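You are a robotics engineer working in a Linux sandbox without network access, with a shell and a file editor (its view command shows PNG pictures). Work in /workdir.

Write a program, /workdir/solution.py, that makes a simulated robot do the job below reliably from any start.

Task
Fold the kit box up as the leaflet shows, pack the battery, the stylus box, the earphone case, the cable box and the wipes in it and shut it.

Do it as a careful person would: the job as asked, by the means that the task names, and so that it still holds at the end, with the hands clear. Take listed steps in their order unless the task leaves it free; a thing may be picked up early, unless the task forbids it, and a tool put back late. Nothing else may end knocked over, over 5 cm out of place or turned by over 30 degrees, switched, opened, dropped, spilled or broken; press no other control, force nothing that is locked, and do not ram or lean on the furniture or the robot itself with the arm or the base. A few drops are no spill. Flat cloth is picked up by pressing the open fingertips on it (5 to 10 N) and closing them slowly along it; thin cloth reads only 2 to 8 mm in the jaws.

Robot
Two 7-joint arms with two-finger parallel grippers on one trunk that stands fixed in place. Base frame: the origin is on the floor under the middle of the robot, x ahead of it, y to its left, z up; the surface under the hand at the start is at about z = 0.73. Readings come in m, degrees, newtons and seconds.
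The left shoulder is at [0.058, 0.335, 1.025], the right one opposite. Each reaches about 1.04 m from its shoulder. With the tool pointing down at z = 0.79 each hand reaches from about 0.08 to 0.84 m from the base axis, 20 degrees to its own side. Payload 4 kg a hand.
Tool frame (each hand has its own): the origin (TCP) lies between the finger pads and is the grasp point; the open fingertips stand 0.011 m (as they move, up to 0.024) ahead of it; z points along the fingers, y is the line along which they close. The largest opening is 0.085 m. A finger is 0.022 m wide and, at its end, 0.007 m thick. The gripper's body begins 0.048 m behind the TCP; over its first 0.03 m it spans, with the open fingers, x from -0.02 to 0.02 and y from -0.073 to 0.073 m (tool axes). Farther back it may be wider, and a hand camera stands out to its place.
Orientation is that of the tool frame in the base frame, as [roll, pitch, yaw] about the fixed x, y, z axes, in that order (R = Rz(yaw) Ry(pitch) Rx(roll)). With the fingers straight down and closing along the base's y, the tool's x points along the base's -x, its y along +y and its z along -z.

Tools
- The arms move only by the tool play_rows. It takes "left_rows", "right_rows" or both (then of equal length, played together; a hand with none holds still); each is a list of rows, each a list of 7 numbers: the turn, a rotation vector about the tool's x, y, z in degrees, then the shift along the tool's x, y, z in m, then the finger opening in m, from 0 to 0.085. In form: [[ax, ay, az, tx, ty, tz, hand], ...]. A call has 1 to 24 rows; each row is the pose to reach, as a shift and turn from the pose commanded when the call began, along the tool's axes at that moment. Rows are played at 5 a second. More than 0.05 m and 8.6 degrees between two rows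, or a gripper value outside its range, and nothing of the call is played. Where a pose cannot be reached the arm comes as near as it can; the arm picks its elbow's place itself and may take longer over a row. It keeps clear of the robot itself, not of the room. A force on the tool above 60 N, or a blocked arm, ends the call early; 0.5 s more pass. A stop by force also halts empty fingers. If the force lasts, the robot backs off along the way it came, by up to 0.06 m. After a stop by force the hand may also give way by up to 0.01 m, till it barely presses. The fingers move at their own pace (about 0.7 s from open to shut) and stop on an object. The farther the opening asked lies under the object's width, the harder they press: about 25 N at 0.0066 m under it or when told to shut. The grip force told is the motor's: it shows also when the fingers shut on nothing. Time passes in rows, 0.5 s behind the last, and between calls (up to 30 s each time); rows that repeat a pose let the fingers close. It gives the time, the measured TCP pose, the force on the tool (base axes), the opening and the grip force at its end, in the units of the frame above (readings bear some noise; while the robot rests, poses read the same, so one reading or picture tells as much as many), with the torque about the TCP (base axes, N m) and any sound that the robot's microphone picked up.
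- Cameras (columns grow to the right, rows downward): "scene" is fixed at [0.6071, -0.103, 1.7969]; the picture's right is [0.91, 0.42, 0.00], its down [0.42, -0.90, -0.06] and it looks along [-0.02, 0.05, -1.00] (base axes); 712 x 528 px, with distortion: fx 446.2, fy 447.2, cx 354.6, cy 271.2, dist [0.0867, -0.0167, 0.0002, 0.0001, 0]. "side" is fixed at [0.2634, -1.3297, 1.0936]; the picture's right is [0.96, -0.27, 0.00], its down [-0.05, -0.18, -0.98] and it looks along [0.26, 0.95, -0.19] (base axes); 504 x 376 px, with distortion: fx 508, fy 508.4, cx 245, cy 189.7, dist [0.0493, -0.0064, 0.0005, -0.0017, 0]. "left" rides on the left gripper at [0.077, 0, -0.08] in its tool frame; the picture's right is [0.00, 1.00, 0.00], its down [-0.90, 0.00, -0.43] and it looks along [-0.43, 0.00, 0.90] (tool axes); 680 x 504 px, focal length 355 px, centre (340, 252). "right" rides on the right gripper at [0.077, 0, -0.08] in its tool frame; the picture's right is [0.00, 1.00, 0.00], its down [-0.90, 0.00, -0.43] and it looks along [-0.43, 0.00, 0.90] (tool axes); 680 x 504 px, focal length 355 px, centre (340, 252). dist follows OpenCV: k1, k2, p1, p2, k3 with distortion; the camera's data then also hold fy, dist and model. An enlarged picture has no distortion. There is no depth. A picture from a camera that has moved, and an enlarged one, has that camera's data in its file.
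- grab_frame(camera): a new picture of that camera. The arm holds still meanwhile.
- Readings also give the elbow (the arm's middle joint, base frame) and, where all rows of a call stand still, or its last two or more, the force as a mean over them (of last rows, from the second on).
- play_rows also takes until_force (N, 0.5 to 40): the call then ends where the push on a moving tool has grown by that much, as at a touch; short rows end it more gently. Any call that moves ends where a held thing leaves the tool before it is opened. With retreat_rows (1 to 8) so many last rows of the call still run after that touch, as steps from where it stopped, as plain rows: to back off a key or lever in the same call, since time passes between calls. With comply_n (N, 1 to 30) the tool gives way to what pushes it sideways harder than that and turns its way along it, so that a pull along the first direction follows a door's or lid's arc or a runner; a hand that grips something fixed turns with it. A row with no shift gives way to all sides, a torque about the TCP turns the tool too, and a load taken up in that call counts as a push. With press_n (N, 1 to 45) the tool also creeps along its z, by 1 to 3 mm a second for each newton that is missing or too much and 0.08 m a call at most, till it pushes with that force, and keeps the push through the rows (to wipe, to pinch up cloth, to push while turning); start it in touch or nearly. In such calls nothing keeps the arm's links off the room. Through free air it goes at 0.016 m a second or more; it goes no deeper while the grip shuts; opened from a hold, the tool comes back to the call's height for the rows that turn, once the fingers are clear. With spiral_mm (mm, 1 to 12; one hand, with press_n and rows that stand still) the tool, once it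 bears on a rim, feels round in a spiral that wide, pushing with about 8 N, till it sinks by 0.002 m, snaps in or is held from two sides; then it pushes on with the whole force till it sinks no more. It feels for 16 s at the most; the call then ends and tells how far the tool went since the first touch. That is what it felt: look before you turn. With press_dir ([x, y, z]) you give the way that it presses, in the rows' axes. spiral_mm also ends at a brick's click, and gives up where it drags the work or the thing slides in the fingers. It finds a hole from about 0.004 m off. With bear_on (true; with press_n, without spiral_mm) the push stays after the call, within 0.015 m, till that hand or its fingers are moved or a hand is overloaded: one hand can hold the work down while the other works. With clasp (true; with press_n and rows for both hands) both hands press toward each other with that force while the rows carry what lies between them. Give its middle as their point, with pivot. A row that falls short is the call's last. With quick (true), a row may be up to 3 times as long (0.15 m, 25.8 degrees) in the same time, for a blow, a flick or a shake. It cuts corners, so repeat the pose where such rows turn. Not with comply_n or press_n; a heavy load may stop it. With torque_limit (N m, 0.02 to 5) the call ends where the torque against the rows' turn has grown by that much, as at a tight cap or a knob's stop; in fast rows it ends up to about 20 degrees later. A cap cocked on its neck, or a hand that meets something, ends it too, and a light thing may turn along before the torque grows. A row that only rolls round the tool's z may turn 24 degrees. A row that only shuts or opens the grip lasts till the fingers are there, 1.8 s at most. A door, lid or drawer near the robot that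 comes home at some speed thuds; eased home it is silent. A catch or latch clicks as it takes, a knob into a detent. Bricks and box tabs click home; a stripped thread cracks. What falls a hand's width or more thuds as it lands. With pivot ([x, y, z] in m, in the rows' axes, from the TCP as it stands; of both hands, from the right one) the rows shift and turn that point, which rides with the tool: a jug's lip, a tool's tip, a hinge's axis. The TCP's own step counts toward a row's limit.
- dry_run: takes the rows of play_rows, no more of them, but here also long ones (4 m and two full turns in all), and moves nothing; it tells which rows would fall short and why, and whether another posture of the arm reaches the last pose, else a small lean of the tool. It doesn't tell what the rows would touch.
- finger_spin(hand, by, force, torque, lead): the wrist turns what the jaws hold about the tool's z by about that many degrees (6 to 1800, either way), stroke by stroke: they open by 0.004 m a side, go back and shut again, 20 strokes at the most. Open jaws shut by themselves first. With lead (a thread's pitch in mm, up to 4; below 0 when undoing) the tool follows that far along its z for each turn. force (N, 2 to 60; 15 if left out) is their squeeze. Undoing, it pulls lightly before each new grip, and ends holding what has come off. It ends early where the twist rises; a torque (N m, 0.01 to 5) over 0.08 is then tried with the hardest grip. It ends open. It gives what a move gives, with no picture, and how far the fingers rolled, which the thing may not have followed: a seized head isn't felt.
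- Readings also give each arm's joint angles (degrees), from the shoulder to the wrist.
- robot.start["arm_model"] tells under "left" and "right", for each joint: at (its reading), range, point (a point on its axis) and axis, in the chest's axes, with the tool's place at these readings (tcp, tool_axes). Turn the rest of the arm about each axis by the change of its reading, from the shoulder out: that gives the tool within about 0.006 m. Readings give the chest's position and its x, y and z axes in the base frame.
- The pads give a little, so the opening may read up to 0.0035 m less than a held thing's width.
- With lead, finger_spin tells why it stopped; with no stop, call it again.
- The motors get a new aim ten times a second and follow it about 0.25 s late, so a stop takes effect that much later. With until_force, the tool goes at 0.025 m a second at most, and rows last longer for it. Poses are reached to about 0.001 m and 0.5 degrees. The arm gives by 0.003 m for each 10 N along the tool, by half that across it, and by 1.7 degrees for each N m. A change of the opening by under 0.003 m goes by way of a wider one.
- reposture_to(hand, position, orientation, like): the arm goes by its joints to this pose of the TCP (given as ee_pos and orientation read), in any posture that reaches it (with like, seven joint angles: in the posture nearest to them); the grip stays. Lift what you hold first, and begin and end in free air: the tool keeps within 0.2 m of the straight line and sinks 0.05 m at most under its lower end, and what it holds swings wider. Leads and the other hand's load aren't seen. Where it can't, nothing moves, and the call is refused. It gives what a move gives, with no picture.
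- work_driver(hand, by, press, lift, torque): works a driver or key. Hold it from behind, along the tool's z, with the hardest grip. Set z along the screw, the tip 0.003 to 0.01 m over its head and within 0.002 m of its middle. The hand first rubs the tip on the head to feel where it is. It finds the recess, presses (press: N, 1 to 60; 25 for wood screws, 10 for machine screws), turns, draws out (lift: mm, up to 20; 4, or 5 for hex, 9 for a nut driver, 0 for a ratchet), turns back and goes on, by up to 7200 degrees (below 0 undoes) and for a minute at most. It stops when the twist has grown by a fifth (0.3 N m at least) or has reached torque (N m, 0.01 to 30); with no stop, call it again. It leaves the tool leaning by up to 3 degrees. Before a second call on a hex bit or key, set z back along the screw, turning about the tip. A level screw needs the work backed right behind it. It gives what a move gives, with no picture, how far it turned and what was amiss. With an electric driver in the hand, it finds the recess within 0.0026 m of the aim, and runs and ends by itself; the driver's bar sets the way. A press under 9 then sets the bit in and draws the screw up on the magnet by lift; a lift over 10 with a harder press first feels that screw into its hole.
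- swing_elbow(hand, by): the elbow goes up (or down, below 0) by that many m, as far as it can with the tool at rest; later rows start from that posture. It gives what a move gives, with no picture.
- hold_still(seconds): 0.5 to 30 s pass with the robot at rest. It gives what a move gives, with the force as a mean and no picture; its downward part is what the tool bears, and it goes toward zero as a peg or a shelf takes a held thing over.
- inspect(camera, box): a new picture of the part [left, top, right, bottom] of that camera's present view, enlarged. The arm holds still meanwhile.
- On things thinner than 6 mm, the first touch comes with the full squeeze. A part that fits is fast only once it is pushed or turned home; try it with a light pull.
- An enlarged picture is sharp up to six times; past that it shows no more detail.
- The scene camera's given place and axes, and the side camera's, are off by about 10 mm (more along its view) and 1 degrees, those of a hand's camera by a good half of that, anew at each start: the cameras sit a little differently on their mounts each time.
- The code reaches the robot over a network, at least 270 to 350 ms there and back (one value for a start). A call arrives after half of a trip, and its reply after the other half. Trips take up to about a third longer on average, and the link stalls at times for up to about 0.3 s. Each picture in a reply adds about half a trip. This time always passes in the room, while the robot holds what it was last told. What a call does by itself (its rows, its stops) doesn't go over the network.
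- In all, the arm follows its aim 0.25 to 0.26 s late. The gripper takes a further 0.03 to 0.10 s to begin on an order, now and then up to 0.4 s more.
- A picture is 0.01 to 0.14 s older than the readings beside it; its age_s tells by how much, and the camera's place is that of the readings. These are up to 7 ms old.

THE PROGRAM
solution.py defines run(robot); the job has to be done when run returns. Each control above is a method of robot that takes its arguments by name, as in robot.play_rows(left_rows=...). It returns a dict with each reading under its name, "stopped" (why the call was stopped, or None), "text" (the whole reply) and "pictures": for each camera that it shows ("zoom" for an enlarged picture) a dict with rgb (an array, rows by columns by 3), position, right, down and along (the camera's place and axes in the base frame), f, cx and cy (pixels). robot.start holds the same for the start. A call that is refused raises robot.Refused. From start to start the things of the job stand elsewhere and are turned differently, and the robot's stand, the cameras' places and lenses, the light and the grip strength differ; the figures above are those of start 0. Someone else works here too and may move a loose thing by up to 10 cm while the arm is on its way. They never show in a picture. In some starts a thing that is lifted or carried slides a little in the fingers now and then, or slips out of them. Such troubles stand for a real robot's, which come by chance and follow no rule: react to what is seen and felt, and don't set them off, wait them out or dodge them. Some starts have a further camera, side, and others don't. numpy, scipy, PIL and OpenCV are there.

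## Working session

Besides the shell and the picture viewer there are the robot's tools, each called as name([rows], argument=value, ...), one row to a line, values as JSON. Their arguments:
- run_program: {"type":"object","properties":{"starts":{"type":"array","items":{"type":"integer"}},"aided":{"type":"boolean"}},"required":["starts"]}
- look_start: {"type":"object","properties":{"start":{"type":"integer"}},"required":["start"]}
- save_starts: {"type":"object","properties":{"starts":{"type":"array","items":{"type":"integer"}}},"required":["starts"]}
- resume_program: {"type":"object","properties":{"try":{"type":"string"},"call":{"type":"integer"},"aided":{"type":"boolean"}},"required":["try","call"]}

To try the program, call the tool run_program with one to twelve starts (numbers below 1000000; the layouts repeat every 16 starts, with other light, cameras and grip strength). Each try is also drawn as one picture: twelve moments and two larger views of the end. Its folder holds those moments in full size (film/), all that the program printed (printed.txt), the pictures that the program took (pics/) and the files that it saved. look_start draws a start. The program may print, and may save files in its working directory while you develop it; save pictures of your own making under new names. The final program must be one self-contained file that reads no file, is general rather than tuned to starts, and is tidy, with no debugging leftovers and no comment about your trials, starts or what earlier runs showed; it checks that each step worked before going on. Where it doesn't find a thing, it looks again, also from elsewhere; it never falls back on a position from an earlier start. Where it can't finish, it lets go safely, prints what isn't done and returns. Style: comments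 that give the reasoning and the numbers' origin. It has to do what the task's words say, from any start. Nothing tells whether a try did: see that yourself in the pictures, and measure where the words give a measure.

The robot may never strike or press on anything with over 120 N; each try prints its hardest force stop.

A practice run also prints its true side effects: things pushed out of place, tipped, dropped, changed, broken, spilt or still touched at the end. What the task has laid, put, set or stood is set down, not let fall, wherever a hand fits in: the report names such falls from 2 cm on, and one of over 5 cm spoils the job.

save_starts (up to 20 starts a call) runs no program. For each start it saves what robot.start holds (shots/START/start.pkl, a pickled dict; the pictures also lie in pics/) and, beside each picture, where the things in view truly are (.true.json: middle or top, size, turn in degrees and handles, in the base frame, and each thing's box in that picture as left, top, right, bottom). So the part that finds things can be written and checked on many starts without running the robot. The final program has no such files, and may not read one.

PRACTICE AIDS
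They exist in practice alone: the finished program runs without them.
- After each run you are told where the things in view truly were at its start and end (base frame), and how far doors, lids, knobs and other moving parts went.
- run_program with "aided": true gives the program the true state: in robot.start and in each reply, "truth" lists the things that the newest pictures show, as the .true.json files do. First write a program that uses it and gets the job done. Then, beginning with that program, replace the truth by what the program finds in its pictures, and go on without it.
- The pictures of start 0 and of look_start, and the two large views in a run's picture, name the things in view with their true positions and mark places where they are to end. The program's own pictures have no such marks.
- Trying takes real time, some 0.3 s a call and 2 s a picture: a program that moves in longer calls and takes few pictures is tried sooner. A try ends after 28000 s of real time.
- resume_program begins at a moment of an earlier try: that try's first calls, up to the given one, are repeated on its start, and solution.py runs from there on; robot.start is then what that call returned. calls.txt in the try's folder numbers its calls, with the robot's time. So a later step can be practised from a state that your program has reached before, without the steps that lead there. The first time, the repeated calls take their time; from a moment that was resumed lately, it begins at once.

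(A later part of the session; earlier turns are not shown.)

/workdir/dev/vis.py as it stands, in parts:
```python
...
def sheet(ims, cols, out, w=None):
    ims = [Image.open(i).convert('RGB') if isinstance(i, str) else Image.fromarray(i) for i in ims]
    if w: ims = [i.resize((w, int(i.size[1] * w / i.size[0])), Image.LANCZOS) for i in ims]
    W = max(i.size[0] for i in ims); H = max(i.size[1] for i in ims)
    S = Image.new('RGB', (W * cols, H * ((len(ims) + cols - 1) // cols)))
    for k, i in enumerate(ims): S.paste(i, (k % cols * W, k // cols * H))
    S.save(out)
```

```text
truly, at the start (base frame, m): kit box middle [0.478, -0.038, 0.731], turned 174.0 degrees; battery middle [0.391, 0.168, 0.739], turned -89.0 degrees; kit box inside top [0.478, -0.039, 0.733], turned 174.0 degrees; stylus box middle [0.393, 0.27, 0.738], turned -86.0 degrees; earphone case middle [0.516, 0.198, 0.739], turned -140.0 degrees; cable box middle [0.5, 0.299, 0.739], turned 143.0 degrees; wipes middle [0.6, 0.227, 0.738], turned -164.0 degrees; castor body middle [0.524, 0.418, 0.757], turned -90.0 degrees; body rest middle [0.53, 0.418, 0.745], turned -90.0 degrees; grey castor wheel middle [0.383, 0.358, 0.739], turned -90.0 degrees; grey castor wheel middle [0.383, 0.442, 0.739], turned -90.0 degrees; castor stem middle [0.383, 0.515, 0.758], turned -90.0 degrees; kit box back wall middle [0.469, -0.136, 0.731], turned to -0.0 degrees (shut 90.0, open 0.0); brake disc middle [0.367, 0.558, 0.752], turned -90.0 degrees; castor axle middle [0.401, 0.596, 0.771], turned -90.0 degrees; kit box right side middle [0.34, -0.024, 0.731], turned to 0.0 degrees (shut 90.0, open 0.0)
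truly, at the end (base frame, m): kit box middle [0.479, 0.003, 0.731], turned -179.0 degrees; battery middle [0.425, -0.03, 0.742], turned -89.0 degrees; kit box inside top [0.479, 0.001, 0.733], turned -179.0 degrees; stylus box middle [0.53, -0.038, 0.741], turned -89.0 degrees; earphone case middle [0.417, 0.026, 0.742], turned -179.0 degrees; cable box middle [0.543, 0.018, 0.742], turned -179.0 degrees; wipes middle [0.48, 0.026, 0.741], turned -179.0 degrees; castor stem middle [0.383, 0.515, 0.758], turned -90.0 degrees; castor body middle [0.524, 0.418, 0.757], turned -90.0 degrees; castor axle middle [0.401, 0.596, 0.771], turned -90.0 degrees; body rest middle [0.53, 0.418, 0.745], turned -90.0 degrees; brake disc middle [0.367, 0.558, 0.752], turned -90.0 degrees; grey castor wheel middle [0.383, 0.442, 0.739], turned -90.0 degrees; castor axle middle [0.401, 0.644, 0.771], turned -90.0 degrees; hub cap middle [0.361, 0.6, 0.748], turned -90.0 degrees; castor parts board middle [0.383, 0.62, 0.743], turned -90.0 degrees
truly, parts that move: kit box back wall turns from 90 (shut) to 0 (open) degrees: -0 at the start, -0.2 to 87.9 on the way, 36.2 at the end; kit box right side turns from 90 (shut) to 0 (open) degrees: 0 at the start, 0 to 147.3 on the way, 89.6 at the end; kit box lid flap turns from 90 (shut) to 0 (open) degrees: 0 at the start, 0 to 121.9 on the way, 63.9 at the end; kit box lid turns from 90 (shut) to 0 (open) degrees: 0 at the start, -2.6 to 9.9 on the way, 0.1 at the end; kit box inner wall turns from 90 (shut) to 0 (open) degrees: 0 at the start, -7.3 to 109.4 on the way, 86.5 at the end; kit box wall top turns from 90 (shut) to 0 (open) degrees: -0 at the start, -0 to 103.5 on the way, 92.6 at the end; kit box left lid wing turns from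 90 (shut) to 0 (open) degrees: 0 at the start, 0 to 172 on the way, 96.1 at the end; kit box front wall turns from 90 (shut) to 0 (open) degrees: -0 at the start, -0 to 90.9 on the way, 89.4 at the end

start 23: the program ran to its end; ended at 564 s after 304 calls; force stops 0; side effects: none; picture: runs/042_start23/film.png
truly, at the start (base frame, m): kit box middle [0.423, -0.123, 0.731], turned 175.0 degrees; battery middle [0.353, 0.128, 0.739], turned -79.0 degrees; kit box inside top [0.422, -0.125, 0.733], turned 175.0 degrees; stylus box middle [0.347, 0.208, 0.738], turned -82.0 degrees; earphone case middle [0.479, 0.169, 0.739], turned 175.0 degrees; cable box middle [0.476, 0.266, 0.739], turned 133.0 degrees; wipes middle [0.605, 0.241, 0.738], turned -160.0 degrees; castor body middle [0.474, 0.368, 0.757], turned -90.0 degrees; body rest middle [0.48, 0.368, 0.745], turned -90.0 degrees; grey castor wheel middle [0.333, 0.392, 0.739], turned -90.0 degrees; kit box left side middle [0.561, -0.134, 0.731], turned to 0.0 degrees (shut 90.0, open 0.0); grey castor wheel middle [0.333, 0.308, 0.739], turned -90.0 degrees; castor stem middle [0.333, 0.465, 0.758], turned -90.0 degrees; kit box left back ear middle [0.553, -0.232, 0.731], turned to 0.0 degrees (shut 90.0, open 0.0); kit box left front ear middle [0.569, -0.033, 0.731], turned to -0.0 degrees (shut 90.0, open 0.0); kit box back wall middle [0.415, -0.222, 0.731], turned to -0.0 degrees (shut 90.0, open 0.0)
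truly, at the end (base frame, m): kit box middle [0.456, -0.079, 0.731], turned -179.0 degrees; battery middle [0.4, -0.111, 0.742], turned -89.0 degrees; kit box inside top [0.456, -0.081, 0.733], turned -179.0 degrees; stylus box middle [0.506, -0.116, 0.741], turned -89.0 degrees; earphone case middle [0.394, -0.057, 0.742], turned -179.0 degrees; cable box middle [0.52, -0.062, 0.742], turned -178.0 degrees; wipes middle [0.457, -0.057, 0.741], turned -178.0 degrees; kit box wall top middle [0.454, -0.006, 0.777], turned to 89.7 degrees (shut 90.0, open 0.0); kit box front wall middle [0.454, -0.002, 0.754], turned to 89.3 degrees (shut 90.0, open 0.0); kit box inner wall middle [0.454, -0.009, 0.755], turned to 89.4 degrees (shut 90.0, open 0.0); kit box lid flap middle [0.454, -0.014, 0.752], turned to 85.9 degrees (shut 90.0, open 0.0); kit box left front ear middle [0.542, -0.004, 0.754], turned to 89.6 degrees (shut 90.0, open 0.0); kit box right front ear middle [0.366, -0.008, 0.754], turned to 89.6 degrees (shut 90.0, open 0.0); kit box lid middle [0.456, -0.085, 0.773], turned to 94.0 degrees (shut 90.0, open 0.0); kit box back wall middle [0.457, -0.156, 0.754], turned to 88.6 degrees (shut 90.0, open 0.0); kit box left lid wing middle [0.566, -0.081, 0.756], turned to 96.1 degrees (shut 90.0, open 0.0)
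truly, parts that move: kit box left side turns from 90 (shut) to 0 (open) degrees: 0 at the start, 0 to 147.7 on the way, 89.5 at the end; kit box left back ear turns from 90 (shut) to 0 (open) degrees: 0 at the start, -29.3 to 172 on the way, 90 at the end; kit box left front ear turns from 90 (shut) to 0 (open) degrees: -0 at the start, -29.4 to 172 on the way, 89.6 at the end; kit box back wall turns from 90 (shut) to 0 (open) degrees: -0 at the start, -0.2 to 90.9 on the way, 88.6 at the end; kit box lid flap turns from 90 (shut) to 0 (open) degrees: 0 at the start, 0 to 119.1 on the way, 85.9 at the end; kit box lid turns from 90 (shut) to 0 (open) degrees: 0 at the start, -2.5 to 94 on the way, 94 at the end; kit box inner wall turns from 90 (shut) to 0 (open) degrees: 0 at the start, -1.5 to 126.5 on the way, 89.4 at the end; kit box wall top turns from 90 (shut) to 0 (open) degrees: -0 at the start, -0 to 93.8 on the way, 89.7 at the end

start 24: the program ran to its end; ended at 551 s after 304 calls; force stops 0; side effects: none; picture: runs/042_start24/film.png
truly, at the start (base frame, m): kit box middle [0.446, -0.06, 0.731], turned 170.0 degrees; battery middle [0.392, 0.183, 0.739], turned -96.0 degrees; kit box inside top [0.446, -0.062, 0.733], turned 170.0 degrees; stylus box middle [0.425, 0.287, 0.738], turned 87.0 degrees; earphone case middle [0.537, 0.312, 0.739], turned -11.0 degrees; cable box middle [0.636, 0.257, 0.739], turned -158.0 degrees; wipes middle [0.527, 0.205, 0.738], turned -169.0 degrees; kit box left side middle [0.583, -0.085, 0.731], turned to 0.0 degrees (shut 90.0, open 0.0); kit box left back ear middle [0.566, -0.182, 0.731], turned to 0.0 degrees (shut 90.0, open 0.0); kit box left front ear middle [0.601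, 0.016, 0.731], turned to -0.0 degrees (shut 90.0, open 0.0); kit box back wall middle [0.429, -0.158, 0.731], turned to -0.0 degrees (shut 90.0, open 0.0); kit box front wall middle [0.463, 0.037, 0.731], turned to -0.0 degrees (shut 90.0, open 0.0); kit box wall top middle [0.468, 0.063, 0.731], turned to -0.0 degrees (shut 90.0, open 0.0); leaflet middle [0.797, -0.023, 0.863], turned -100.0 degrees; kit box inner wall middle [0.472, 0.088, 0.731], turned to -0.0 degrees (shut 90.0, open 0.0); castor body middle [0.524, 0.417, 0.757], turned -90.0 degrees
truly, at the end (base frame, m): kit box middle [0.478, -0.018, 0.731], turned -179.0 degrees; battery middle [0.421, -0.051, 0.742], turned -89.0 degrees; kit box inside top [0.478, -0.02, 0.733], turned -179.0 degrees; stylus box middle [0.524, -0.058, 0.741], turned 91.0 degrees; earphone case middle [0.414, 0.005, 0.742], turned 2.0 degrees; cable box middle [0.541, -0.002, 0.742], turned -178.0 degrees; wipes middle [0.476, 0.006, 0.741], turned -179.0 degrees; kit box wall top middle [0.476, 0.055, 0.777], turned to 88.4 degrees (shut 90.0, open 0.0); kit box front wall middle [0.476, 0.058, 0.754], turned to 89.3 degrees (shut 90.0, open 0.0); kit box inner wall middle [0.476, 0.051, 0.755], turned to 90.7 degrees (shut 90.0, open 0.0); kit box lid flap middle [0.476, 0.047, 0.752], turned to 84.9 degrees (shut 90.0, open 0.0); kit box left front ear middle [0.564, 0.057, 0.754], turned to 89.6 degrees (shut 90.0, open 0.0); kit box right front ear middle [0.388, 0.053, 0.754], turned to 89.6 degrees (shut 90.0, open 0.0); kit box lid middle [0.478, -0.025, 0.774], turned to 94.8 degrees (shut 90.0, open 0.0); kit box left lid wing middle [0.588, -0.021, 0.756], turned to 95.1 degrees (shut 90.0, open 0.0);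 kit box left side middle [0.594, -0.016, 0.754], turned to 89.6 degrees (shut 90.0, open 0.0)
truly, parts that move: kit box left side turns from 90 (shut) to 0 (open) degrees: 0 at the start, 0 to 146.4 on the way, 89.6 at the end; kit box left back ear turns from 90 (shut) to 0 (open) degrees: 0 at the start, -26.2 to 172 on the way, 90.7 at the end; kit box left front ear turns from 90 (shut) to 0 (open) degrees: -0 at the start, -26.2 to 172 on the way, 89.6 at the end; kit box back wall turns from 90 (shut) to 0 (open) degrees: -0 at the start, -0.5 to 90.9 on the way, 87.6 at the end; kit box front wall turns from 90 (shut) to 0 (open) degrees: -0 at the start, -0.1 to 92.6 on the way, 89.3 at the end; kit box wall top turns from 90 (shut) to 0 (open) degrees: -0 at the start, -0.1 to 90.7 on the way, 88.4 at the end; kit box inner wall turns from 90 (shut) to 0 (open) degrees: -0 at the start, -2.5 to 127.3 on the way, 90.7 at the end; kit box lid flap turns from 90 (shut) to 0 (open) degrees: 0 at the start, 0 to 119.7 on the way, 84.9 at the end

start 27: the program ran to its end; ended at 510 s after 279 calls; force stops 0; side effects: none; picture: runs/042_start27/film.png
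truly, at the start (base frame, m): kit box middle [0.43, -0.067, 0.731], turned -177.0 degrees; battery middle [0.271, 0.177, 0.739], turned 170.0 degrees; kit box inside top [0.43, -0.069, 0.733], turned -177.0 degrees; stylus box middle [0.354, 0.29, 0.738], turned -91.0 degrees; earphone case middle [0.413, 0.157, 0.739], turned -59.0 degrees; cable box middle [0.551, 0.323, 0.739], turned 94.0 degrees; wipes middle [0.448, 0.23, 0.738], turned -89.0 degrees; kit box left side middle [0.569, -0.059, 0.731], turned to 0.0 degrees (shut 90.0, open 0.0); kit box left back ear middle [0.574, -0.157, 0.731], turned to 0.0 degrees (shut 90.0, open 0.0); castor body middle [0.474, 0.417, 0.757], turned -90.0 degrees; kit box back wall middle [0.435, -0.166, 0.731], turned to -0.0 degrees (shut 90.0, open 0.0); kit box left front ear middle [0.563, 0.043, 0.731], turned to -0.0 degrees (shut 90.0, open 0.0); leaflet middle [0.751, 0.023, 0.863], turned -97.0 degrees; body rest middle [0.48, 0.418, 0.745], turned -90.0 degrees; kit box left lid wing middle [0.57, -0.255, 0.731], turned to 0.0 degrees (shut 90.0, open 0.0); kit box front wall middle [0.424, 0.032, 0.731], turned to -0.0 degrees (shut 90.0, open 0.0)
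truly, at the end (base frame, m): kit box middle [0.459, -0.019, 0.731], turned -179.0 degrees; battery middle [0.402, -0.052, 0.742], turned 91.0 degrees; kit box inside top [0.459, -0.02, 0.733], turned -179.0 degrees; stylus box middle [0.508, -0.059, 0.741], turned -89.0 degrees; earphone case middle [0.398, 0.006, 0.742], turned 1.0 degrees; cable box middle [0.523, -0.003, 0.742], turned -179.0 degrees; wipes middle [0.459, 0.005, 0.741], turned -179.0 degrees; castor body middle [0.474, 0.417, 0.757], turned -90.0 degrees; castor stem middle [0.333, 0.515, 0.758], turned -90.0 degrees; body rest middle [0.48, 0.418, 0.745], turned -90.0 degrees; castor axle middle [0.351, 0.596, 0.771], turned -90.0 degrees; grey castor wheel middle [0.333, 0.442, 0.739], turned -90.0 degrees; brake disc middle [0.317, 0.558, 0.752], turned -90.0 degrees; kit box lid flap middle [0.462, -0.242, 0.862], turned to 62.8 degrees (shut 90.0, open 0.0); castor axle middle [0.351, 0.644, 0.771], turned -90.0 degrees; hub cap middle [0.311, 0.6, 0.748], turned -90.0 degrees
truly, parts that move: kit box left side turns from 90 (shut) to 0 (open) degrees: 0 at the start, 0 to 146.2 on the way, 89.5 at the end; kit box left back ear turns from 90 (shut) to 0 (open) degrees: 0 at the start, -25.7 to 172 on the way, 94.4 at the end; kit box back wall turns from 90 (shut) to 0 (open) degrees: -0 at the start, -0.2 to 88.8 on the way, 36.7 at the end; kit box left front ear turns from 90 (shut) to 0 (open) degrees: -0 at the start, -25.7 to 172 on the way, 89.6 at the end; kit box left lid wing turns from 90 (shut) to 0 (open) degrees: 0 at the start, 0 to 172 on the way, 95.4 at the end; kit box front wall turns from 90 (shut) to 0 (open) degrees: -0 at the start, -0.1 to 92.5 on the way, 89.4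 at the end; kit box lid flap turns from 90 (shut) to 0 (open) degrees: 0 at the start, 0 to 119.5 on the way, 62.8 at the end; kit box inner wall turns from 90 (shut) to 0 (open) degrees: 0 at the start, -2.2 to 125.8 on the way, 87.3 at the end

start 28: the program ran to its end; ended at 594 s after 312 calls; force stops 0; side effects: none; picture: runs/042_start28/film.png
truly, at the start (base frame, m): kit box middle [0.6, -0.242, 0.731], turned -177.0 degrees; battery middle [0.477, -0.01, 0.739], turned -114.0 degrees; kit box inside top [0.6, -0.244, 0.733], turned -177.0 degrees; stylus box middle [0.503, 0.081, 0.738], turned 108.0 degrees; earphone case middle [0.752, -0.057, 0.739], turned -101.0 degrees; cable box middle [0.63, 0.084, 0.739], turned 135.0 degrees; wipes middle [0.746, 0.071, 0.738], turned 4.0 degrees; kit box right back ear middle [0.467, -0.348, 0.731], turned to 0.0 degrees (shut 90.0, open 0.0); kit box back wall middle [0.605, -0.341, 0.731], turned to -0.0 degrees (shut 90.0, open 0.0); kit box right side middle [0.461, -0.249, 0.731], turned to 0.0 degrees (shut 90.0, open 0.0); kit box right lid wing middle [0.482, -0.445, 0.731], turned to 0.0 degrees (shut 90.0, open 0.0); kit box lid middle [0.61, -0.435, 0.731], turned to 0.0 degrees (shut 90.0, open 0.0); grey castor wheel middle [0.483, 0.158, 0.739], turned -90.0 degrees; castor body middle [0.624, 0.217, 0.757], turned -90.0 degrees; grey castor wheel middle [0.483, 0.242, 0.739], turned -90.0 degrees; castor stem middle [0.483, 0.315, 0.758], turned -90.0 degrees
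truly, at the end (base frame, m): kit box middle [0.58, -0.199, 0.731], turned -179.0 degrees; battery middle [0.529, -0.233, 0.742], turned -89.0 degrees; kit box inside top [0.58, -0.201, 0.733], turned -179.0 degrees; stylus box middle [0.632, -0.237, 0.741], turned 91.0 degrees; earphone case middle [0.514, -0.177, 0.742], turned -178.0 degrees; cable box middle [0.642, -0.18, 0.742], turned -178.0 degrees; wipes middle [0.577, -0.173, 0.741], turned 1.0 degrees; kit box wall top middle [0.578, -0.125, 0.777], turned to 90.0 degrees (shut 90.0, open 0.0); kit box front wall middle [0.578, -0.122, 0.754], turned to 89.3 degrees (shut 90.0, open 0.0); kit box inner wall middle [0.578, -0.129, 0.754], turned to 89.1 degrees (shut 90.0, open 0.0); kit box lid flap middle [0.578, -0.133, 0.752], turned to 85.4 degrees (shut 90.0, open 0.0); kit box left front ear middle [0.666, -0.124, 0.754], turned to 89.6 degrees (shut 90.0, open 0.0); kit box right front ear middle [0.49, -0.128, 0.754], turned to 89.6 degrees (shut 90.0, open 0.0); kit box lid middle [0.58, -0.205, 0.773], turned to 94.4 degrees (shut 90.0, open 0.0); kit box back wall middle [0.582, -0.276, 0.754], turned to 88.2 degrees (shut 90.0, open 0.0); kit box left lid wing middle [0.69, -0.201, 0.756], turned to 95.5 degrees (shut 90.0, open 0.0)
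truly, parts that move: kit box right back ear turns from 90 (shut) to 0 (open) degrees: 0 at the start, -27.2 to 172 on the way, 92.5 at the end; kit box back wall turns from 90 (shut) to 0 (open) degrees: -0 at the start, -0.1 to 91 on the way, 88.2 at the end; kit box right side turns from 90 (shut) to 0 (open) degrees: 0 at the start, 0 to 146.6 on the way, 89.5 at the end; kit box right lid wing turns from 90 (shut) to 0 (open) degrees: 0 at the start, 0 to 172 on the way, 95.1 at the end; kit box lid turns from 90 (shut) to 0 (open) degrees: 0 at the start, -2.6 to 94.4 on the way, 94.4 at the end; kit box lid flap turns from 90 (shut) to 0 (open) degrees: 0 at the start, 0 to 112.1 on the way, 85.4 at the end; kit box inner wall turns from 90 (shut) to 0 (open) degrees: 0 at the start, -6.4 to 127.5 on the way, 89.1 at the end; kit box wall top turns from 90 (shut) to 0 (open) degrees: -0 at the start, -0 to 93.7 on the way, 90 at the end

start 109: the program ran to its end; ended at 573 s after 309 calls; force stops 0; side effects: none; picture: runs/042_start109/film.png
truly, at the start (base frame, m): kit box middle [0.491, -0.204, 0.731], turned 177.0 degrees; battery middle [0.401, 0.024, 0.739], turned -94.0 degrees; kit box inside top [0.491, -0.206, 0.733], turned 177.0 degrees; stylus box middle [0.466, 0.118, 0.738], turned -75.0 degrees; earphone case middle [0.586, 0.058, 0.739], turned 178.0 degrees; cable box middle [0.67, 0.16, 0.739], turned 68.0 degrees; wipes middle [0.655, 0.033, 0.738], turned -154.0 degrees; castor body middle [0.574, 0.268, 0.757], turned -90.0 degrees; grey castor wheel middle [0.433, 0.208, 0.739], turned -90.0 degrees; body rest middle [0.58, 0.268, 0.745], turned -90.0 degrees; grey castor wheel middle [0.433,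 0.292, 0.739], turned -90.0 degrees; kit box inner wall middle [0.5, -0.054, 0.731], turned to 0.0 degrees (shut 90.0, open 0.0); kit box back wall middle [0.485, -0.303, 0.731], turned to -0.0 degrees (shut 90.0, open 0.0); castor stem middle [0.433, 0.365, 0.758], turned -90.0 degrees; kit box wall top middle [0.499, -0.079, 0.731], turned to -0.0 degrees (shut 90.0, open 0.0); kit box front wall middle [0.497, -0.105, 0.731], turned to -0.0 degrees (shut 90.0, open 0.0)
truly, at the end (base frame, m): kit box middle [0.519, -0.161, 0.731], turned -180.0 degrees; battery middle [0.462, -0.197, 0.742], turned -89.0 degrees; kit box inside top [0.519, -0.163, 0.733], turned -180.0 degrees; stylus box middle [0.567, -0.2, 0.741], turned -90.0 degrees; earphone case middle [0.456, -0.14, 0.742], turned -179.0 degrees; cable box middle [0.584, -0.147, 0.742], turned 1.0 degrees; wipes middle [0.519, -0.14, 0.741], turned -179.0 degrees; kit box wall top middle [0.518, -0.088, 0.777], turned to 86.2 degrees (shut 90.0, open 0.0); kit box front wall middle [0.518, -0.085, 0.754], turned to 89.4 degrees (shut 90.0, open 0.0); kit box inner wall middle [0.519, -0.092, 0.755], turned to 92.9 degrees (shut 90.0, open 0.0); kit box lid flap middle [0.519, -0.096, 0.753], turned to 86.2 degrees (shut 90.0, open 0.0); kit box right front ear middle [0.43, -0.089, 0.754], turned to 89.6 degrees (shut 90.0, open 0.0); kit box left front ear middle [0.607, -0.087, 0.754], turned to 89.6 degrees (shut 90.0, open 0.0); kit box lid middle [0.519, -0.168, 0.774], turned to 93.7 degrees (shut 90.0, open 0.0); kit box back wall middle [0.52, -0.239, 0.754], turned to 88.5 degrees (shut 90.0, open 0.0); kit box right lid wing middle [0.409, -0.166, 0.757], turned to 95.8 degrees (shut 90.0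, open 0.0)
truly, parts that move: kit box inner wall turns from 90 (shut) to 0 (open) degrees: 0 at the start, -2.5 to 128.5 on the way, 92.9 at the end; kit box back wall turns from 90 (shut) to 0 (open) degrees: -0 at the start, -0.2 to 90.9 on the way, 88.5 at the end; kit box wall top turns from 90 (shut) to 0 (open) degrees: -0 at the start, -0 to 90.1 on the way, 86.2 at the end; kit box front wall turns from 90 (shut) to 0 (open) degrees: -0 at the start, -0.1 to 92.9 on the way, 89.4 at the end; kit box right lid wing turns from 90 (shut) to 0 (open) degrees: 0 at the start, 0 to 172 on the way, 95.8 at the end; kit box lid turns from 90 (shut) to 0 (open) degrees: 0 at the start, -2.4 to 93.7 on the way, 93.7 at the end; kit box lid flap turns from 90 (shut) to 0 (open) degrees: 0 at the start, 0 to 115.2 on the way, 86.2 at the end; kit box right front ear turns from 90 (shut) to 0 (open) degrees: -0 at the start, -29.2 to 172 on the way, 89.6 at the end

start 122: the program ran to its end; ended at 566 s after 304 calls; force stops 0; side effects: none; picture: runs/042_start122/film.png
truly, at the start (base frame, m): kit box middle [0.5, -0.119, 0.731], turned -167.0 degrees; battery middle [0.378, 0.154, 0.739], turned -100.0 degrees; kit box inside top [0.5, -0.12, 0.733], turned -167.0 degrees; stylus box middle [0.375, 0.234, 0.738], turned -79.0 degrees; earphone case middle [0.476, 0.167, 0.739], turned 72.0 degrees; cable box middle [0.583, 0.276, 0.739], turned 111.0 degrees; wipes middle [0.606, 0.14, 0.738], turned -118.0 degrees; kit box back wall middle [0.522, -0.216, 0.731], turned to -0.0 degrees (shut 90.0, open 0.0); castor body middle [0.524, 0.368, 0.757], turned -90.0 degrees; kit box left side middle [0.636, -0.087, 0.731],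 turned to 0.0 degrees (shut 90.0, open 0.0); kit box front wall middle [0.478, -0.022, 0.731], turned to -0.0 degrees (shut 90.0, open 0.0); kit box left back ear middle [0.658, -0.184, 0.731], turned to 0.0 degrees (shut 90.0, open 0.0); leaflet middle [0.782, -0.09, 0.863], turned -86.0 degrees; grey castor wheel middle [0.383, 0.308, 0.739], turned -90.0 degrees; kit box wall top middle [0.472, 0.003, 0.731], turned to -0.0 degrees (shut 90.0, open 0.0); body rest middle [0.53, 0.368, 0.745], turned -90.0 degrees
truly, at the end (base frame, m): kit box middle [0.476, -0.08, 0.731], turned -179.0 degrees; battery middle [0.425, -0.112, 0.742], turned -89.0 degrees; kit box inside top [0.476, -0.082, 0.733], turned -179.0 degrees; stylus box middle [0.528, -0.116, 0.741], turned -88.0 degrees; earphone case middle [0.414, -0.058, 0.742], turned 2.0 degrees; cable box middle [0.541, -0.064, 0.742], turned -179.0 degrees; wipes middle [0.48, -0.055, 0.741], turned -179.0 degrees; kit box wall top middle [0.474, -0.007, 0.777], turned to 89.8 degrees (shut 90.0, open 0.0); kit box front wall middle [0.474, -0.003, 0.754], turned to 89.4 degrees (shut 90.0, open 0.0); kit box inner wall middle [0.474, -0.011, 0.755], turned to 89.3 degrees (shut 90.0, open 0.0); kit box lid flap middle [0.475, -0.015, 0.752], turned to 85.5 degrees (shut 90.0, open 0.0); kit box left front ear middle [0.562, -0.005, 0.754], turned to 89.6 degrees (shut 90.0, open 0.0); kit box right front ear middle [0.387, -0.009, 0.753], turned to 89.6 degrees (shut 90.0, open 0.0); kit box lid middle [0.476, -0.087, 0.774], turned to 94.3 degrees (shut 90.0, open 0.0); kit box back wall middle [0.478, -0.158, 0.754], turned to 88.1 degrees (shut 90.0, open 0.0); kit box left lid wing middle [0.586, -0.082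, 0.756], turned to 95.6 degrees (shut 90.0, open 0.0)
truly, parts that move: kit box back wall turns from 90 (shut) to 0 (open) degrees: -0 at the start, -0.2 to 90.9 on the way, 88.1 at the end; kit box left side turns from 90 (shut) to 0 (open) degrees: 0 at the start, 0 to 145.7 on the way, 89.5 at the end; kit box front wall turns from 90 (shut) to 0 (open) degrees: -0 at the start, -0.1 to 91.9 on the way, 89.4 at the end; kit box left back ear turns from 90 (shut) to 0 (open) degrees: 0 at the start, -24.2 to 172 on the way, 93.1 at the end; kit box wall top turns from 90 (shut) to 0 (open) degrees: -0 at the start, -0.7 to 93.8 on the way, 89.8 at the end; kit box right lid wing turns from 90 (shut) to 0 (open) degrees: 0 at the start, 0 to 172 on the way, 95.8 at the end; kit box lid flap turns from 90 (shut) to 0 (open) degrees: 0 at the start, 0 to 117.1 on the way, 85.5 at the end; kit box lid turns from 90 (shut) to 0 (open) degrees: 0 at the start, -2.3 to 94.3 on the way, 94.3 at the end

start 124: the program ran to its end; ended at 632 s after 314 calls; force stops 0; side effects: none; picture: runs/042_start124/film.png
truly, at the start (base frame, m): kit box middle [0.6, -0.242, 0.731], turned -177.0 degrees; battery middle [0.477, -0.01, 0.739], turned -114.0 degrees; kit box inside top [0.6, -0.243, 0.733], turned -177.0 degrees; stylus box middle [0.503, 0.081, 0.738], turned 108.0 degrees; earphone case middle [0.752, -0.057, 0.739], turned -101.0 degrees; cable box middle [0.63, 0.084, 0.739], turned 135.0 degrees; wipes middle [0.746, 0.072, 0.738], turned 4.0 degrees; grey castor wheel middle [0.483, 0.158, 0.739], turned -90.0 degrees; castor body middle [0.624, 0.218, 0.757], turned -90.0 degrees; grey castor wheel middle [0.483, 0.242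, 0.739], turned -90.0 degrees; kit box right side middle [0.461, -0.249, 0.731], turned to 0.0 degrees (shut 90.0, open 0.0); body rest middle [0.63, 0.218, 0.745], turned -90.0 degrees; kit box right back ear middle [0.467, -0.348, 0.731], turned to 0.0 degrees (shut 90.0, open 0.0); kit box right front ear middle [0.456, -0.147, 0.731], turned to -0.0 degrees (shut 90.0, open 0.0); castor stem middle [0.483, 0.315, 0.758], turned -90.0 degrees; kit box inner wall middle [0.592, -0.091, 0.731], turned to 0.0 degrees (shut 90.0, open 0.0)
truly, at the end (base frame, m): kit box middle [0.572, -0.193, 0.731], turned -179.0 degrees; battery middle [0.519, -0.225, 0.742], turned -89.0 degrees; kit box inside top [0.572, -0.195, 0.733], turned -179.0 degrees; stylus box middle [0.622, -0.232, 0.741], turned 91.0 degrees; earphone case middle [0.511, -0.17, 0.742], turned -179.0 degrees; cable box middle [0.63, 0.084, 0.739], turned 135.0 degrees; wipes middle [0.746, 0.072, 0.738], turned 4.0 degrees; kit box wall top middle [0.571, -0.119, 0.776], turned to 92.3 degrees (shut 90.0, open 0.0); kit box right front ear middle [0.483, -0.12, 0.754], turned to 89.6 degrees (shut 90.0, open 0.0); kit box right side middle [0.455, -0.194, 0.754], turned to 90.0 degrees (shut 90.0, open 0.0); kit box inner wall middle [0.571, -0.123, 0.754], turned to 86.7 degrees (shut 90.0, open 0.0); kit box front wall middle [0.571, -0.116, 0.754], turned to 89.4 degrees (shut 90.0, open 0.0); kit box right back ear middle [0.481, -0.264, 0.754], turned to 97.8 degrees (shut 90.0, open 0.0); kit box right lid wing middle [0.463, -0.358, 0.815], turned to 95.3 degrees (shut 90.0, open 0.0); kit box back wall middle [0.573, -0.288, 0.745], turned to 35.9 degrees (shut 90.0, open 0.0); kit box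 left front ear middle [0.659, -0.118, 0.754], turned to 89.6 degrees (shut 90.0, open 0.0)
truly, parts that move: kit box right side turns from 90 (shut) to 0 (open) degrees: 0 at the start, 0 to 145.6 on the way, 90 at the end; kit box right back ear turns from 90 (shut) to 0 (open) degrees: 0 at the start, -24.5 to 172 on the way, 97.8 at the end; kit box right front ear turns from 90 (shut) to 0 (open) degrees: -0 at the start, -24.6 to 172 on the way, 89.6 at the end; kit box inner wall turns from 90 (shut) to 0 (open) degrees: 0 at the start, -7.7 to 109.1 on the way, 86.7 at the end; kit box back wall turns from 90 (shut) to 0 (open) degrees: -0 at the start, -0.1 to 88.3 on the way, 35.9 at the end; kit box right lid wing turns from 90 (shut) to 0 (open) degrees: 0 at the start, 0 to 172 on the way, 95.3 at the end; kit box lid flap turns from 90 (shut) to 0 (open) degrees: 0 at the start, 0 to 117.8 on the way, 61.8 at the end; kit box lid turns from 90 (shut) to 0 (open) degrees: 0 at the start, -2.6 to 10 on the way, 0 at the end

start 138: the program ran to its end; ended at 564 s after 291 calls; force stops 0; side effects: none; picture: runs/042_start138/film.png
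truly, at the start (base frame, m): kit box middle [0.5, -0.119, 0.731], turned -167.0 degrees; battery middle [0.378, 0.154, 0.739], turned -100.0 degrees; kit box inside top [0.5, -0.12, 0.733], turned -167.0 degrees; stylus box middle [0.375, 0.234, 0.738], turned -79.0 degrees; earphone case middle [0.476, 0.167, 0.739], turned 72.0 degrees; cable box middle [0.583, 0.276, 0.739], turned 111.0 degrees; wipes middle [0.606, 0.14, 0.738], turned -118.0 degrees; castor body middle [0.524, 0.368, 0.757], turned -90.0 degrees; body rest middle [0.53, 0.368, 0.745], turned -90.0 degrees; grey castor wheel middle [0.383, 0.308, 0.739], turned -90.0 degrees; grey castor wheel middle [0.383, 0.392, 0.739], turned -90.0 degrees; castor stem middle [0.383, 0.465, 0.758], turned -90.0 degrees; kit box front wall middle [0.478, -0.022, 0.731], turned to -0.0 degrees (shut 90.0, open 0.0); kit box wall top middle [0.472, 0.003, 0.731], turned to -0.0 degrees (shut 90.0, open 0.0); kit box right side middle [0.364, -0.15, 0.731], turned to 0.0 degrees (shut 90.0, open 0.0); kit box inner wall middle [0.466, 0.028, 0.731], turned to 0.0 degrees (shut 90.0, open 0.0)
truly, at the end (base frame, m): kit box middle [0.47, -0.087, 0.731], turned 180.0 degrees; battery middle [0.403, -0.116, 0.742], turned -91.0 degrees; kit box inside top [0.47, -0.089, 0.733], turned 180.0 degrees; stylus box middle [0.375, 0.234, 0.738], turned -79.0 degrees; earphone case middle [0.476, 0.167, 0.739], turned 72.0 degrees; cable box middle [0.583, 0.276, 0.739], turned 111.0 degrees; wipes middle [0.606, 0.14, 0.738], turned -118.0 degrees; kit box right lid wing middle [0.359, -0.251, 0.814], turned to 95.6 degrees (shut 90.0, open 0.0); kit box right back ear middle [0.379, -0.158, 0.753], turned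 to 95.1 degrees (shut 90.0, open 0.0); kit box right side middle [0.354, -0.087, 0.754], turned to 91.7 degrees (shut 90.0, open 0.0); kit box wall top middle [0.47, -0.013, 0.776], turned to 91.4 degrees (shut 90.0, open 0.0); kit box lid middle [0.469, -0.259, 0.799], turned to -0.2 degrees (shut 90.0, open 0.0); kit box right front ear middle [0.382, -0.013, 0.753], turned to 89.6 degrees (shut 90.0, open 0.0); kit box back wall middle [0.469, -0.182, 0.745], turned to 35.2 degrees (shut 90.0, open 0.0); kit box lid flap middle [0.469, -0.314, 0.858], turned to 63.6 degrees (shut 90.0, open 0.0); kit box inner wall middle [0.47, -0.017, 0.754], turned to 87.6 degrees (shut 90.0, open 0.0)
truly, parts that move: kit box front wall turns from 90 (shut) to 0 (open) degrees: -0 at the start, -0.1 to 91.6 on the way, 89.4 at the end; kit box wall top turns from 90 (shut) to 0 (open) degrees: -0 at the start, -0 to 93.6 on the way, 91.4 at the end; kit box right side turns from 90 (shut) to 0 (open) degrees: 0 at the start, 0 to 147.3 on the way, 91.7 at the end; kit box inner wall turns from 90 (shut) to 0 (open) degrees: 0 at the start, -2.1 to 126.2 on the way, 87.6 at the end; kit box right lid wing turns from 90 (shut) to 0 (open) degrees: 0 at the start, 0 to 172 on the way, 95.6 at the end; kit box lid flap turns from 90 (shut) to 0 (open) degrees: 0 at the start, 0 to 121.3 on the way, 63.6 at the end; kit box lid turns from 90 (shut) to 0 (open) degrees: 0 at the start, -2.4 to 9.6 on the way, -0.2 at the end; kit box left front ear turns from 90 (shut) to 0 (open) degrees: -0 at the start, -24.7 to 172 on the way, 89.6 at the end
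```

```bash
cd /workdir; for s in 19 22 27 124 138; do echo "== $s"; sed -E 's/ [A-Z]+=-?0\b//g' runs/042_start$s/log.txt | tail -16 | cut -c1-190; done
```

```text
== 19
  # find 0.79 0.00
  # find 0.66 35.74
  # find 0.68 60.99
  # find 0.78 70.24
  # measure 218.93 0.00 -0.53 -0.16 -0.07
     measured err [-0.2  0.2] -0.4 at [ 453. -176.] 2.5
  # lies battery -55.85 -31.02 -0.15
  # lies earphone case -65.91 20.05 2.15
  # lies cable box 64.23 17.24 0.60
  # lies wipes -0.97 23.39 0.16
  # find 0.71 38.71
  # find 0.79 0.00
  # find 0.66 39.76
  # find 0.69 60.46
  # find 0.78 70.12
Stopped: the stylus box cannot be found. Not done: pack the things, shut the lid.
== 22
     battery err [-159.9 -573.3] -89.1 z 0.742 tilt 0
  # plan battery left -89.94 -179.20 0
  # find 0.36 38.14
     battery err [-160.3 -574.2] -89.0 z 0.742 tilt 0
grip l [113.6 523.   15.8] F [-0.7  0.   0.4] w35.0  t560
  # aim 113.84 522.69
  # find 0.34 41.18
     battery none z 0.742 tilt 0
  # find 0.41 0.00
  # find 0.75 18.69
  # find 0.62 41.67
  # find 0.66 67.12
  # find 0.58 74.42
  # find 0.33 35.52
  # find 0.35 7.26
Stopped: the battery cannot be found. Not done: pack the things, shut the lid.
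== 27
  # find 0.77 6.23
  # find 0.61 38.20
  # find 0.75 58.75
  # find 0.77 66.61
  # measure 85.90 0.00 0.26 -0.16 -0.07
     measured err [-0.6  0.2] 0.1 at [460. -19.] 0.7
  # lies battery -58.71 -32.49 0.09
  # lies earphone case -60.03 24.17 9.78
  # lies cable box 65.07 15.58 0.10
  # lies wipes 1.19 24.60 0.08
  # find 0.70 38.66
  # find 0.77 6.23
  # find 0.61 37.90
  # find 0.74 58.75
  # find 0.77 66.63
Stopped: the stylus box cannot be found. Not done: pack the things, shut the lid.
== 124
  # find 0.78 18.03
  # find 0.77 90.75
  # find 0.98 64.29
  # find 0.80 69.10
  # plan earphone case left -89.10 -88.94 0
  # find 0.32 3.01
     earphone case none z 0.742 tilt 0
  # find 0.77 71.41
  # find 0.79 22.07
  # find 0.77 90.62
  # find 0.98 64.25
  # find 0.80 69.29
  # plan earphone case left -89.08 -88.94 0
  # find 0.29 5.69
     earphone case none z 0.742 tilt 0
Stopped: the earphone case could not be packed. Not done: pack the things, shut the lid.
== 138
  # find 0.75 35.03
  # find 0.83 59.59
  # find 0.97 118.10
  # find 0.75 68.09
  # plan battery left -0.68 -0.10 0
  # find 0.33 62.34
     battery none z 0.742 tilt 0
  # find 0.47 41.73
  # find 0.76 35.17
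  # find 0.83 59.53
  # find 0.97 118.16
  # find 0.75 67.91
  # plan battery left -0.78 -0.10 0
  # find 0.35 66.38
     battery none z 0.742 tilt 0
Stopped: the battery could not be packed. Not done: pack the things, shut the lid.
```

```bash
cd /workdir && for s in 22 124 138; do echo "== $s"; sed -E 's/ [A-Z]+=-?0\b//g' runs/042_start$s/log.txt | sed -n '/== pack/,$p' | grep -v "find" | cut -c1-120 | head -42; done; cat dev/t8.py; for s in 19 22 124 138; do ls runs/042_start$s/pics | grep png | tail -9 | tr '\n' ' '; echo; done
```

```text
== 22
== pack the things t377
  # measure 103.53 0.00 -1.98 2.01 0.04
     measured err [0.4 0.4] -0.1 at [479.   3.] 0.9
  # lies battery -84.55 167.12 0.45
  # lies stylus box -82.06 268.78 3.17
  # lies earphone case 39.97 195.69 38.87
  # lies cable box 25.26 295.87 -37.52
  # lies wipes 124.08 223.12 15.07
  # plan battery left 1.36 0.90 0
     battery err [ 0.1 -1.4] -0.2 z 0.739 tilt 0
grip l [-82.5 170.1   3.1] F [-0.1  0.   0. ] w44.1  t409
  # aim -84.99 168.16
  # held 118.05 -2.01 1.48 0.26
down l [-52.7 -31.3   6.4] F [0.8 0.2 0.3] w44.1 stopped in row 2 (left hand):  t417
     battery err [ 2.4 -1.3] -0.1 z 0.742 tilt 0
  # lies battery -56.42 -30.38 0.19
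  # plan stylus box left 4.08 0.90 0
     stylus box err [ 1.5 -1. ] -0.3 z 0.738 tilt 0
grip l [-83.2 269.5   3.3] F [0.4 0.2 0.2] w23.6  t430
  # aim -82.85 269.76
  # held 76.55 -0.81 1.46 0.54
down l [ 49.3 -41.7   5.1] F [-0.7 -0.4  0.8] w23.6 stopped in row 2 (left hand):  t438
     stylus box err [ 2.7 -1.2] -0.4 z 0.741 tilt 0
  # lies stylus box 48.13 -40.19 0.45
  # plan earphone case left -50.22 -89.10 0
     earphone case err [ 0.1 -0.5] 0.2 z 0.739 tilt 0
grip l [ 40.  194.5   4.8] F [ 0.3 -0.7 -0.6] w42.1  t451
  # aim 40.38 195.28
  # held 145.92 -3.04 -1.52 2.79
down l [-61.2  22.9   5.4] F [-0.1 -0.1 -0.3] w42.1 stopped in row 2 (left hand):  t459
     earphone case err [-0.1  3. ] -1.2 z 0.742 tilt 0
  # lies earphone case -61.10 21.42 1.27
  # plan cable box left -126.62 -89.10 0
     cable box err [0.2 1.3] -0.5 z 0.739 tilt 0
grip l [ 26.6 295.3   6.3] F [-0.5  0.4  0.7] w37.9  t471
  # aim 25.91 294.76
  # held 182.90 -2.35 0.14 -0.04
down l [64.4 14.7  6.7] F [0.1 1.  0.4] w37.9 stopped in row 2 (left hand):  t481
     cable box err [ 0.1 -2.4] -0.4 z 0.742 tilt 0
  # lies cable box 64.61 16.77 0.50
  # plan wipes left -74.03 -89.10 0
     wipes err [0.3 0.4] -0.6 z 0.738 tilt 0
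== 124
== pack the things t413
  # measure 249.79 0.00 0.64 1.04 0.21
     measured err [0.6 1.3] -0.3 at [ 572. -193.] 1.1
  # lies battery -93.06 184.69 -25.08
  # lies stylus box -64.73 275.55 16.95
  # lies earphone case 181.87 132.82 77.33
  # lies cable box 62.23 275.92 -46.18
  # lies wipes 178.49 261.84 3.03
  # plan battery left -24.02 1.06 8
     battery err [-0.3  0.3] -0.0 z 0.739 tilt 0
grip l [-92.2 187.1   2.6] F [-0.3  0.5 -0.6] w44.1  t446
  # aim -91.82 184.67
  # held 193.20 0.07 0.29 0.04
down l [-54.  -30.7   4.5] F [ 0.5  0.7 -0.1] w44.1 stopped in row 2 (left hand):  t454
     battery err [1.5 0.3] 0.0 z 0.742 tilt 0
  # lies battery -55.54 -30.99 -0.09
  # plan stylus box right 18.00 1.06 0
     stylus box err [ 1. -0.] -0.1 z 0.738 tilt 0
grip r [-65.  274.9   3.3] F [-0.9 -0.2 -0.1] w23.5  t474
  # aim -65.35 275.55
  # held 91.59 -0.53 -0.06 0.19
down r [ 48.2 -39.8   6.4] F [-0.6  0.8  0.1] w23.5 stopped in row 2 (right hand): t482
     stylus box err [ 2.8 -0.1] -0.2 z 0.741 tilt 0
  # lies stylus box 46.05 -39.51 0.15
  # plan earphone case left -11.61 -88.94 20
     earphone case err [-0.3  0. ] 0.5 z 0.739 tilt 0
grip l [182.2 134.4   3.9] F [ 0.1  0.5 -0.6] w42.3  t500
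  # aim 182.28 132.93
  # held 105.17 -1.97 -1.22 -1.61
down l [-61.1  24.1   7. ] F [-0.  -0.5  0.5] w42.3 stopped in row 2 (left hand):  t511
     earphone case none z 0.742 tilt 0
  # plan earphone case left -89.01 -88.94 0
     earphone case none z 0.742 tilt 0
  # plan earphone case left -88.97 -88.94 0
     earphone case none z 0.742 tilt 0
  # plan earphone case left -89.04 -88.94 0
     earphone case none z 0.742 tilt 0
  # plan earphone case left -88.94 -88.94 0
     earphone case none z 0.742 tilt 0
  # plan earphone case left -89.01 -88.94 0
     earphone case none z 0.742 tilt 0
  # plan earphone case left -89.09 -88.94 0
== 138
== pack the things t378
  # measure 153.91 0.00 -1.85 -0.51 -0.20
     measured err [-0.7  0.5] 0.1 at [478. -87.] -0.1
  # lies battery -99.55 240.14 -10.17
  # lies stylus box -102.29 321.06 10.60
  # lies earphone case -0.99 253.05 72.21
  # lies cable box 106.30 362.96 -68.91
  # lies wipes 129.20 226.38 61.91
  # plan battery left -10.28 -0.10 0
     battery err [-2.4  1. ] 0.3 z 0.739 tilt 0
grip l [-97.3 239.7   4.7] F [0.5 1.  0.1] w43.9  t410
  # aim -97.80 239.35
  # held 206.14 0.36 0.00 -0.38
down l [-55.8 -31.5   7.3] F [ 0.5 -0.9  0.8] w43.9 stopped in row 2 (left hand):  t418
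     battery none z 0.742 tilt 0
  # plan battery left -0.56 -0.10 0
     battery err [-1.2  0.3] 0.5 z 0.742 tilt 0
grip l [-57.9 -30.9  27.3] F [ 0.5 -0.5  0. ] w35.2  t439
  # aim -57.45 -31.93
     battery none z 0.742 tilt 0
  # plan battery left -0.58 -0.10 0
     battery err [-1.5  0.4] 0.5 z 0.742 tilt 0
grip l [-38.8 -31.5   3.9] F [ 0.5 -0.4 -0.9] w44.0  t461
  # aim -39.54 -32.09
  # held 14.16 -4.28 -0.53 -0.03
down l [-52.  -29.9   3. ] F [-0.8 -0.1 -0.8] w44.0  t468
     battery none z 0.742 tilt 0
  # plan battery left -179.88 -180.10 0
     battery err [-16.1  -1.4] -0.1 z 0.742 tilt 0
grip l [-38.2 -28.8   3.8] F [-0.4 -0.   0.2] w44.2  t490
  # aim -37.98 -29.17
  # held 9.57 -4.62 -0.62 0.87
down l [-60.6 -33.   26. ] F [-0.2 -0.1 -0.4] w44.2 stopped in row 1 (left hand):  t497
     battery err [4.8 4.5] -9.2 z 0.767 tilt 36
  # plan battery left -170.82 -180.10 0
     battery err [ -6.3 -19.6] -88.1 z 0.767 tilt 36
  # plan battery left -91.90 -180.10 0
     battery err [  4.9 -11.6] 4.8 z 0.764 tilt 31
  # plan battery left -4.77 -0.10 0
     battery err [8.1 0.5] 0.9 z 0.764 tilt 31
grip l [-72.6 -36.   31.9] F [-0.3  0.5  0.1] w43.9  t514
  # aim -71.21 -37.35
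from S import *
def fresh(n,run): return Eyes(type('R',(),{'start':{'pictures':{c:pic(f'/workdir/runs/{run}_start{n}/pics/000_{c}.png') for c in Eyes.CAMERAS}}}))
def eyes(n,stage,run='032'):
    st=pickle.load(open(f'/workdir/runs/{run}_start{n}/stage_{stage}.pkl','rb')); e=fresh(n,run); e.mounts,e.knowledge=st['mounts'],st['knowledge']; return e,st
def pics(n,run='032'): return sorted(glob.glob(f'/workdir/runs/{run}_start{n}/pics/*.png'))
def view(e,p): return e.view({'zoom':'scene'}.get(p[:-4].split('_')[-1],p[:-4].split('_')[-1]),pic(p))
if __name__=='__main__':
  ims=[]
  for n in (12,4):
    e,st=eyes(n,'shut_the_lid'); P=pics(n)
    m=box_model({**st['folds'],'back wall':(89,1),'lid':(92,2),'tuck flap':(87,0),('back ear',1):(93,0),('back ear',-1):(93,0)})
    vs=[view(e,p) for p in P[-2:]]; f,sup=e.fit(m,Frame(*st['box']),vs,(14,6,3)); print(n,f.origin,f.yaw,sup,['%.3f'%v.spill(m,f) for v in vs])
    ims+=[overlay(v,m,f,(-220,220),(-260,160),1.2) for v in vs]
    print(' before',['%s %.3f'%(p[-12:-4],view(e,p).spill(m,f)) for p in P[-8:-2]])
  vis.sheet(ims,4,'/workdir/tmp.png')
  # moved box: support and fill from a wrong pose
  for n,stage,k in ((4,'fold_up_the_sides_and_ears',17),(4,'raise_the_front_wall',87),(4,'raise_the_back_wall',223),(4,'shut_the_lid',325)):
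    e,st=eyes(n,stage); m=box_model(st['folds']); vs=[view(e,glob.glob(f'/workdir/runs/032_start{n}/pics/{j:03d}_*.png')[0]) for j in (k-2,k-1,k)]
    f,sup=e.fit(m,Frame(*st['box']),vs,(14,6,3)); out=[]
    for d in ((0,0,0),(10,8,2),(20,0,0),(0,25,0),(30,30,0),(-45,0,0),(0,-45,0),(60,-70,5),(0,0,10)):
        g,s2=e.fit(m,Frame(f.origin[0]+d[0],f.origin[1]+d[1],f.yaw+d[2]),vs,(14,6,3)); out.append('%.0f:%.0f/%.2f'%(np.linalg.norm(g.origin-f.origin)+abs(g.yaw-f.yaw),s2,vs[0].search(m,g.origin[:2],vec(0,0),[g.yaw])[0]))
    print(stage,*out)
336_left.png 339_zoom.png 340_zoom.png 341_left.png 342_right.png 344_zoom.png 346_left.png 348_left.png 350_left.png 
332_left.png 336_left.png 341_left.png 344_left.png 349_left.png 352_zoom.png 355_left.png 357_left.png 359_left.png 
333_left.png 337_zoom.png 340_left.png 343_zoom.png 346_left.png 349_zoom.png 353_left.png 356_zoom.png 359_left.png 
304_left.png 310_left.png 314_left.png 317_zoom.png 320_left.png 324_zoom.png 327_left.png 330_zoom.png 333_left.png 
```

```bash
cd /workdir && ls runs/042_start138/pics | grep png | sed -n '/^2[3-9]/p' | tr '\n' ' '; echo;  ls runs/042_start22/pics | grep png | tail -20 | tr '\n' ' '; python3 -c "
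import sys; sys.path.insert(0,'dev')
from vis import *
sheet(['runs/042_start19/pics/344_zoom.png','runs/042_start22/pics/352_zoom.png','runs/042_start124/pics/359_left.png','runs/042_start138/pics/333_left.png'],2,'tmp.png',680)"
```

```text
233_zoom.png 234_zoom.png 235_left.png 236_right.png 240_left.png 246_left.png 250_left.png 254_zoom.png 257_left.png 262_left.png 265_zoom.png 269_left.png 275_left.png 279_left.png 282_zoom.png 286_left.png 292_left.png 296_left.png 299_left.png 
305_left.png 309_left.png 313_zoom.png 314_zoom.png 315_left.png 316_right.png 318_zoom.png 320_left.png 322_left.png 324_left.png 327_left.png 332_left.png 336_left.png 341_left.png 344_left.png 349_left.png 352_zoom.png 355_left.png 357_left.png 359_left.png 
```

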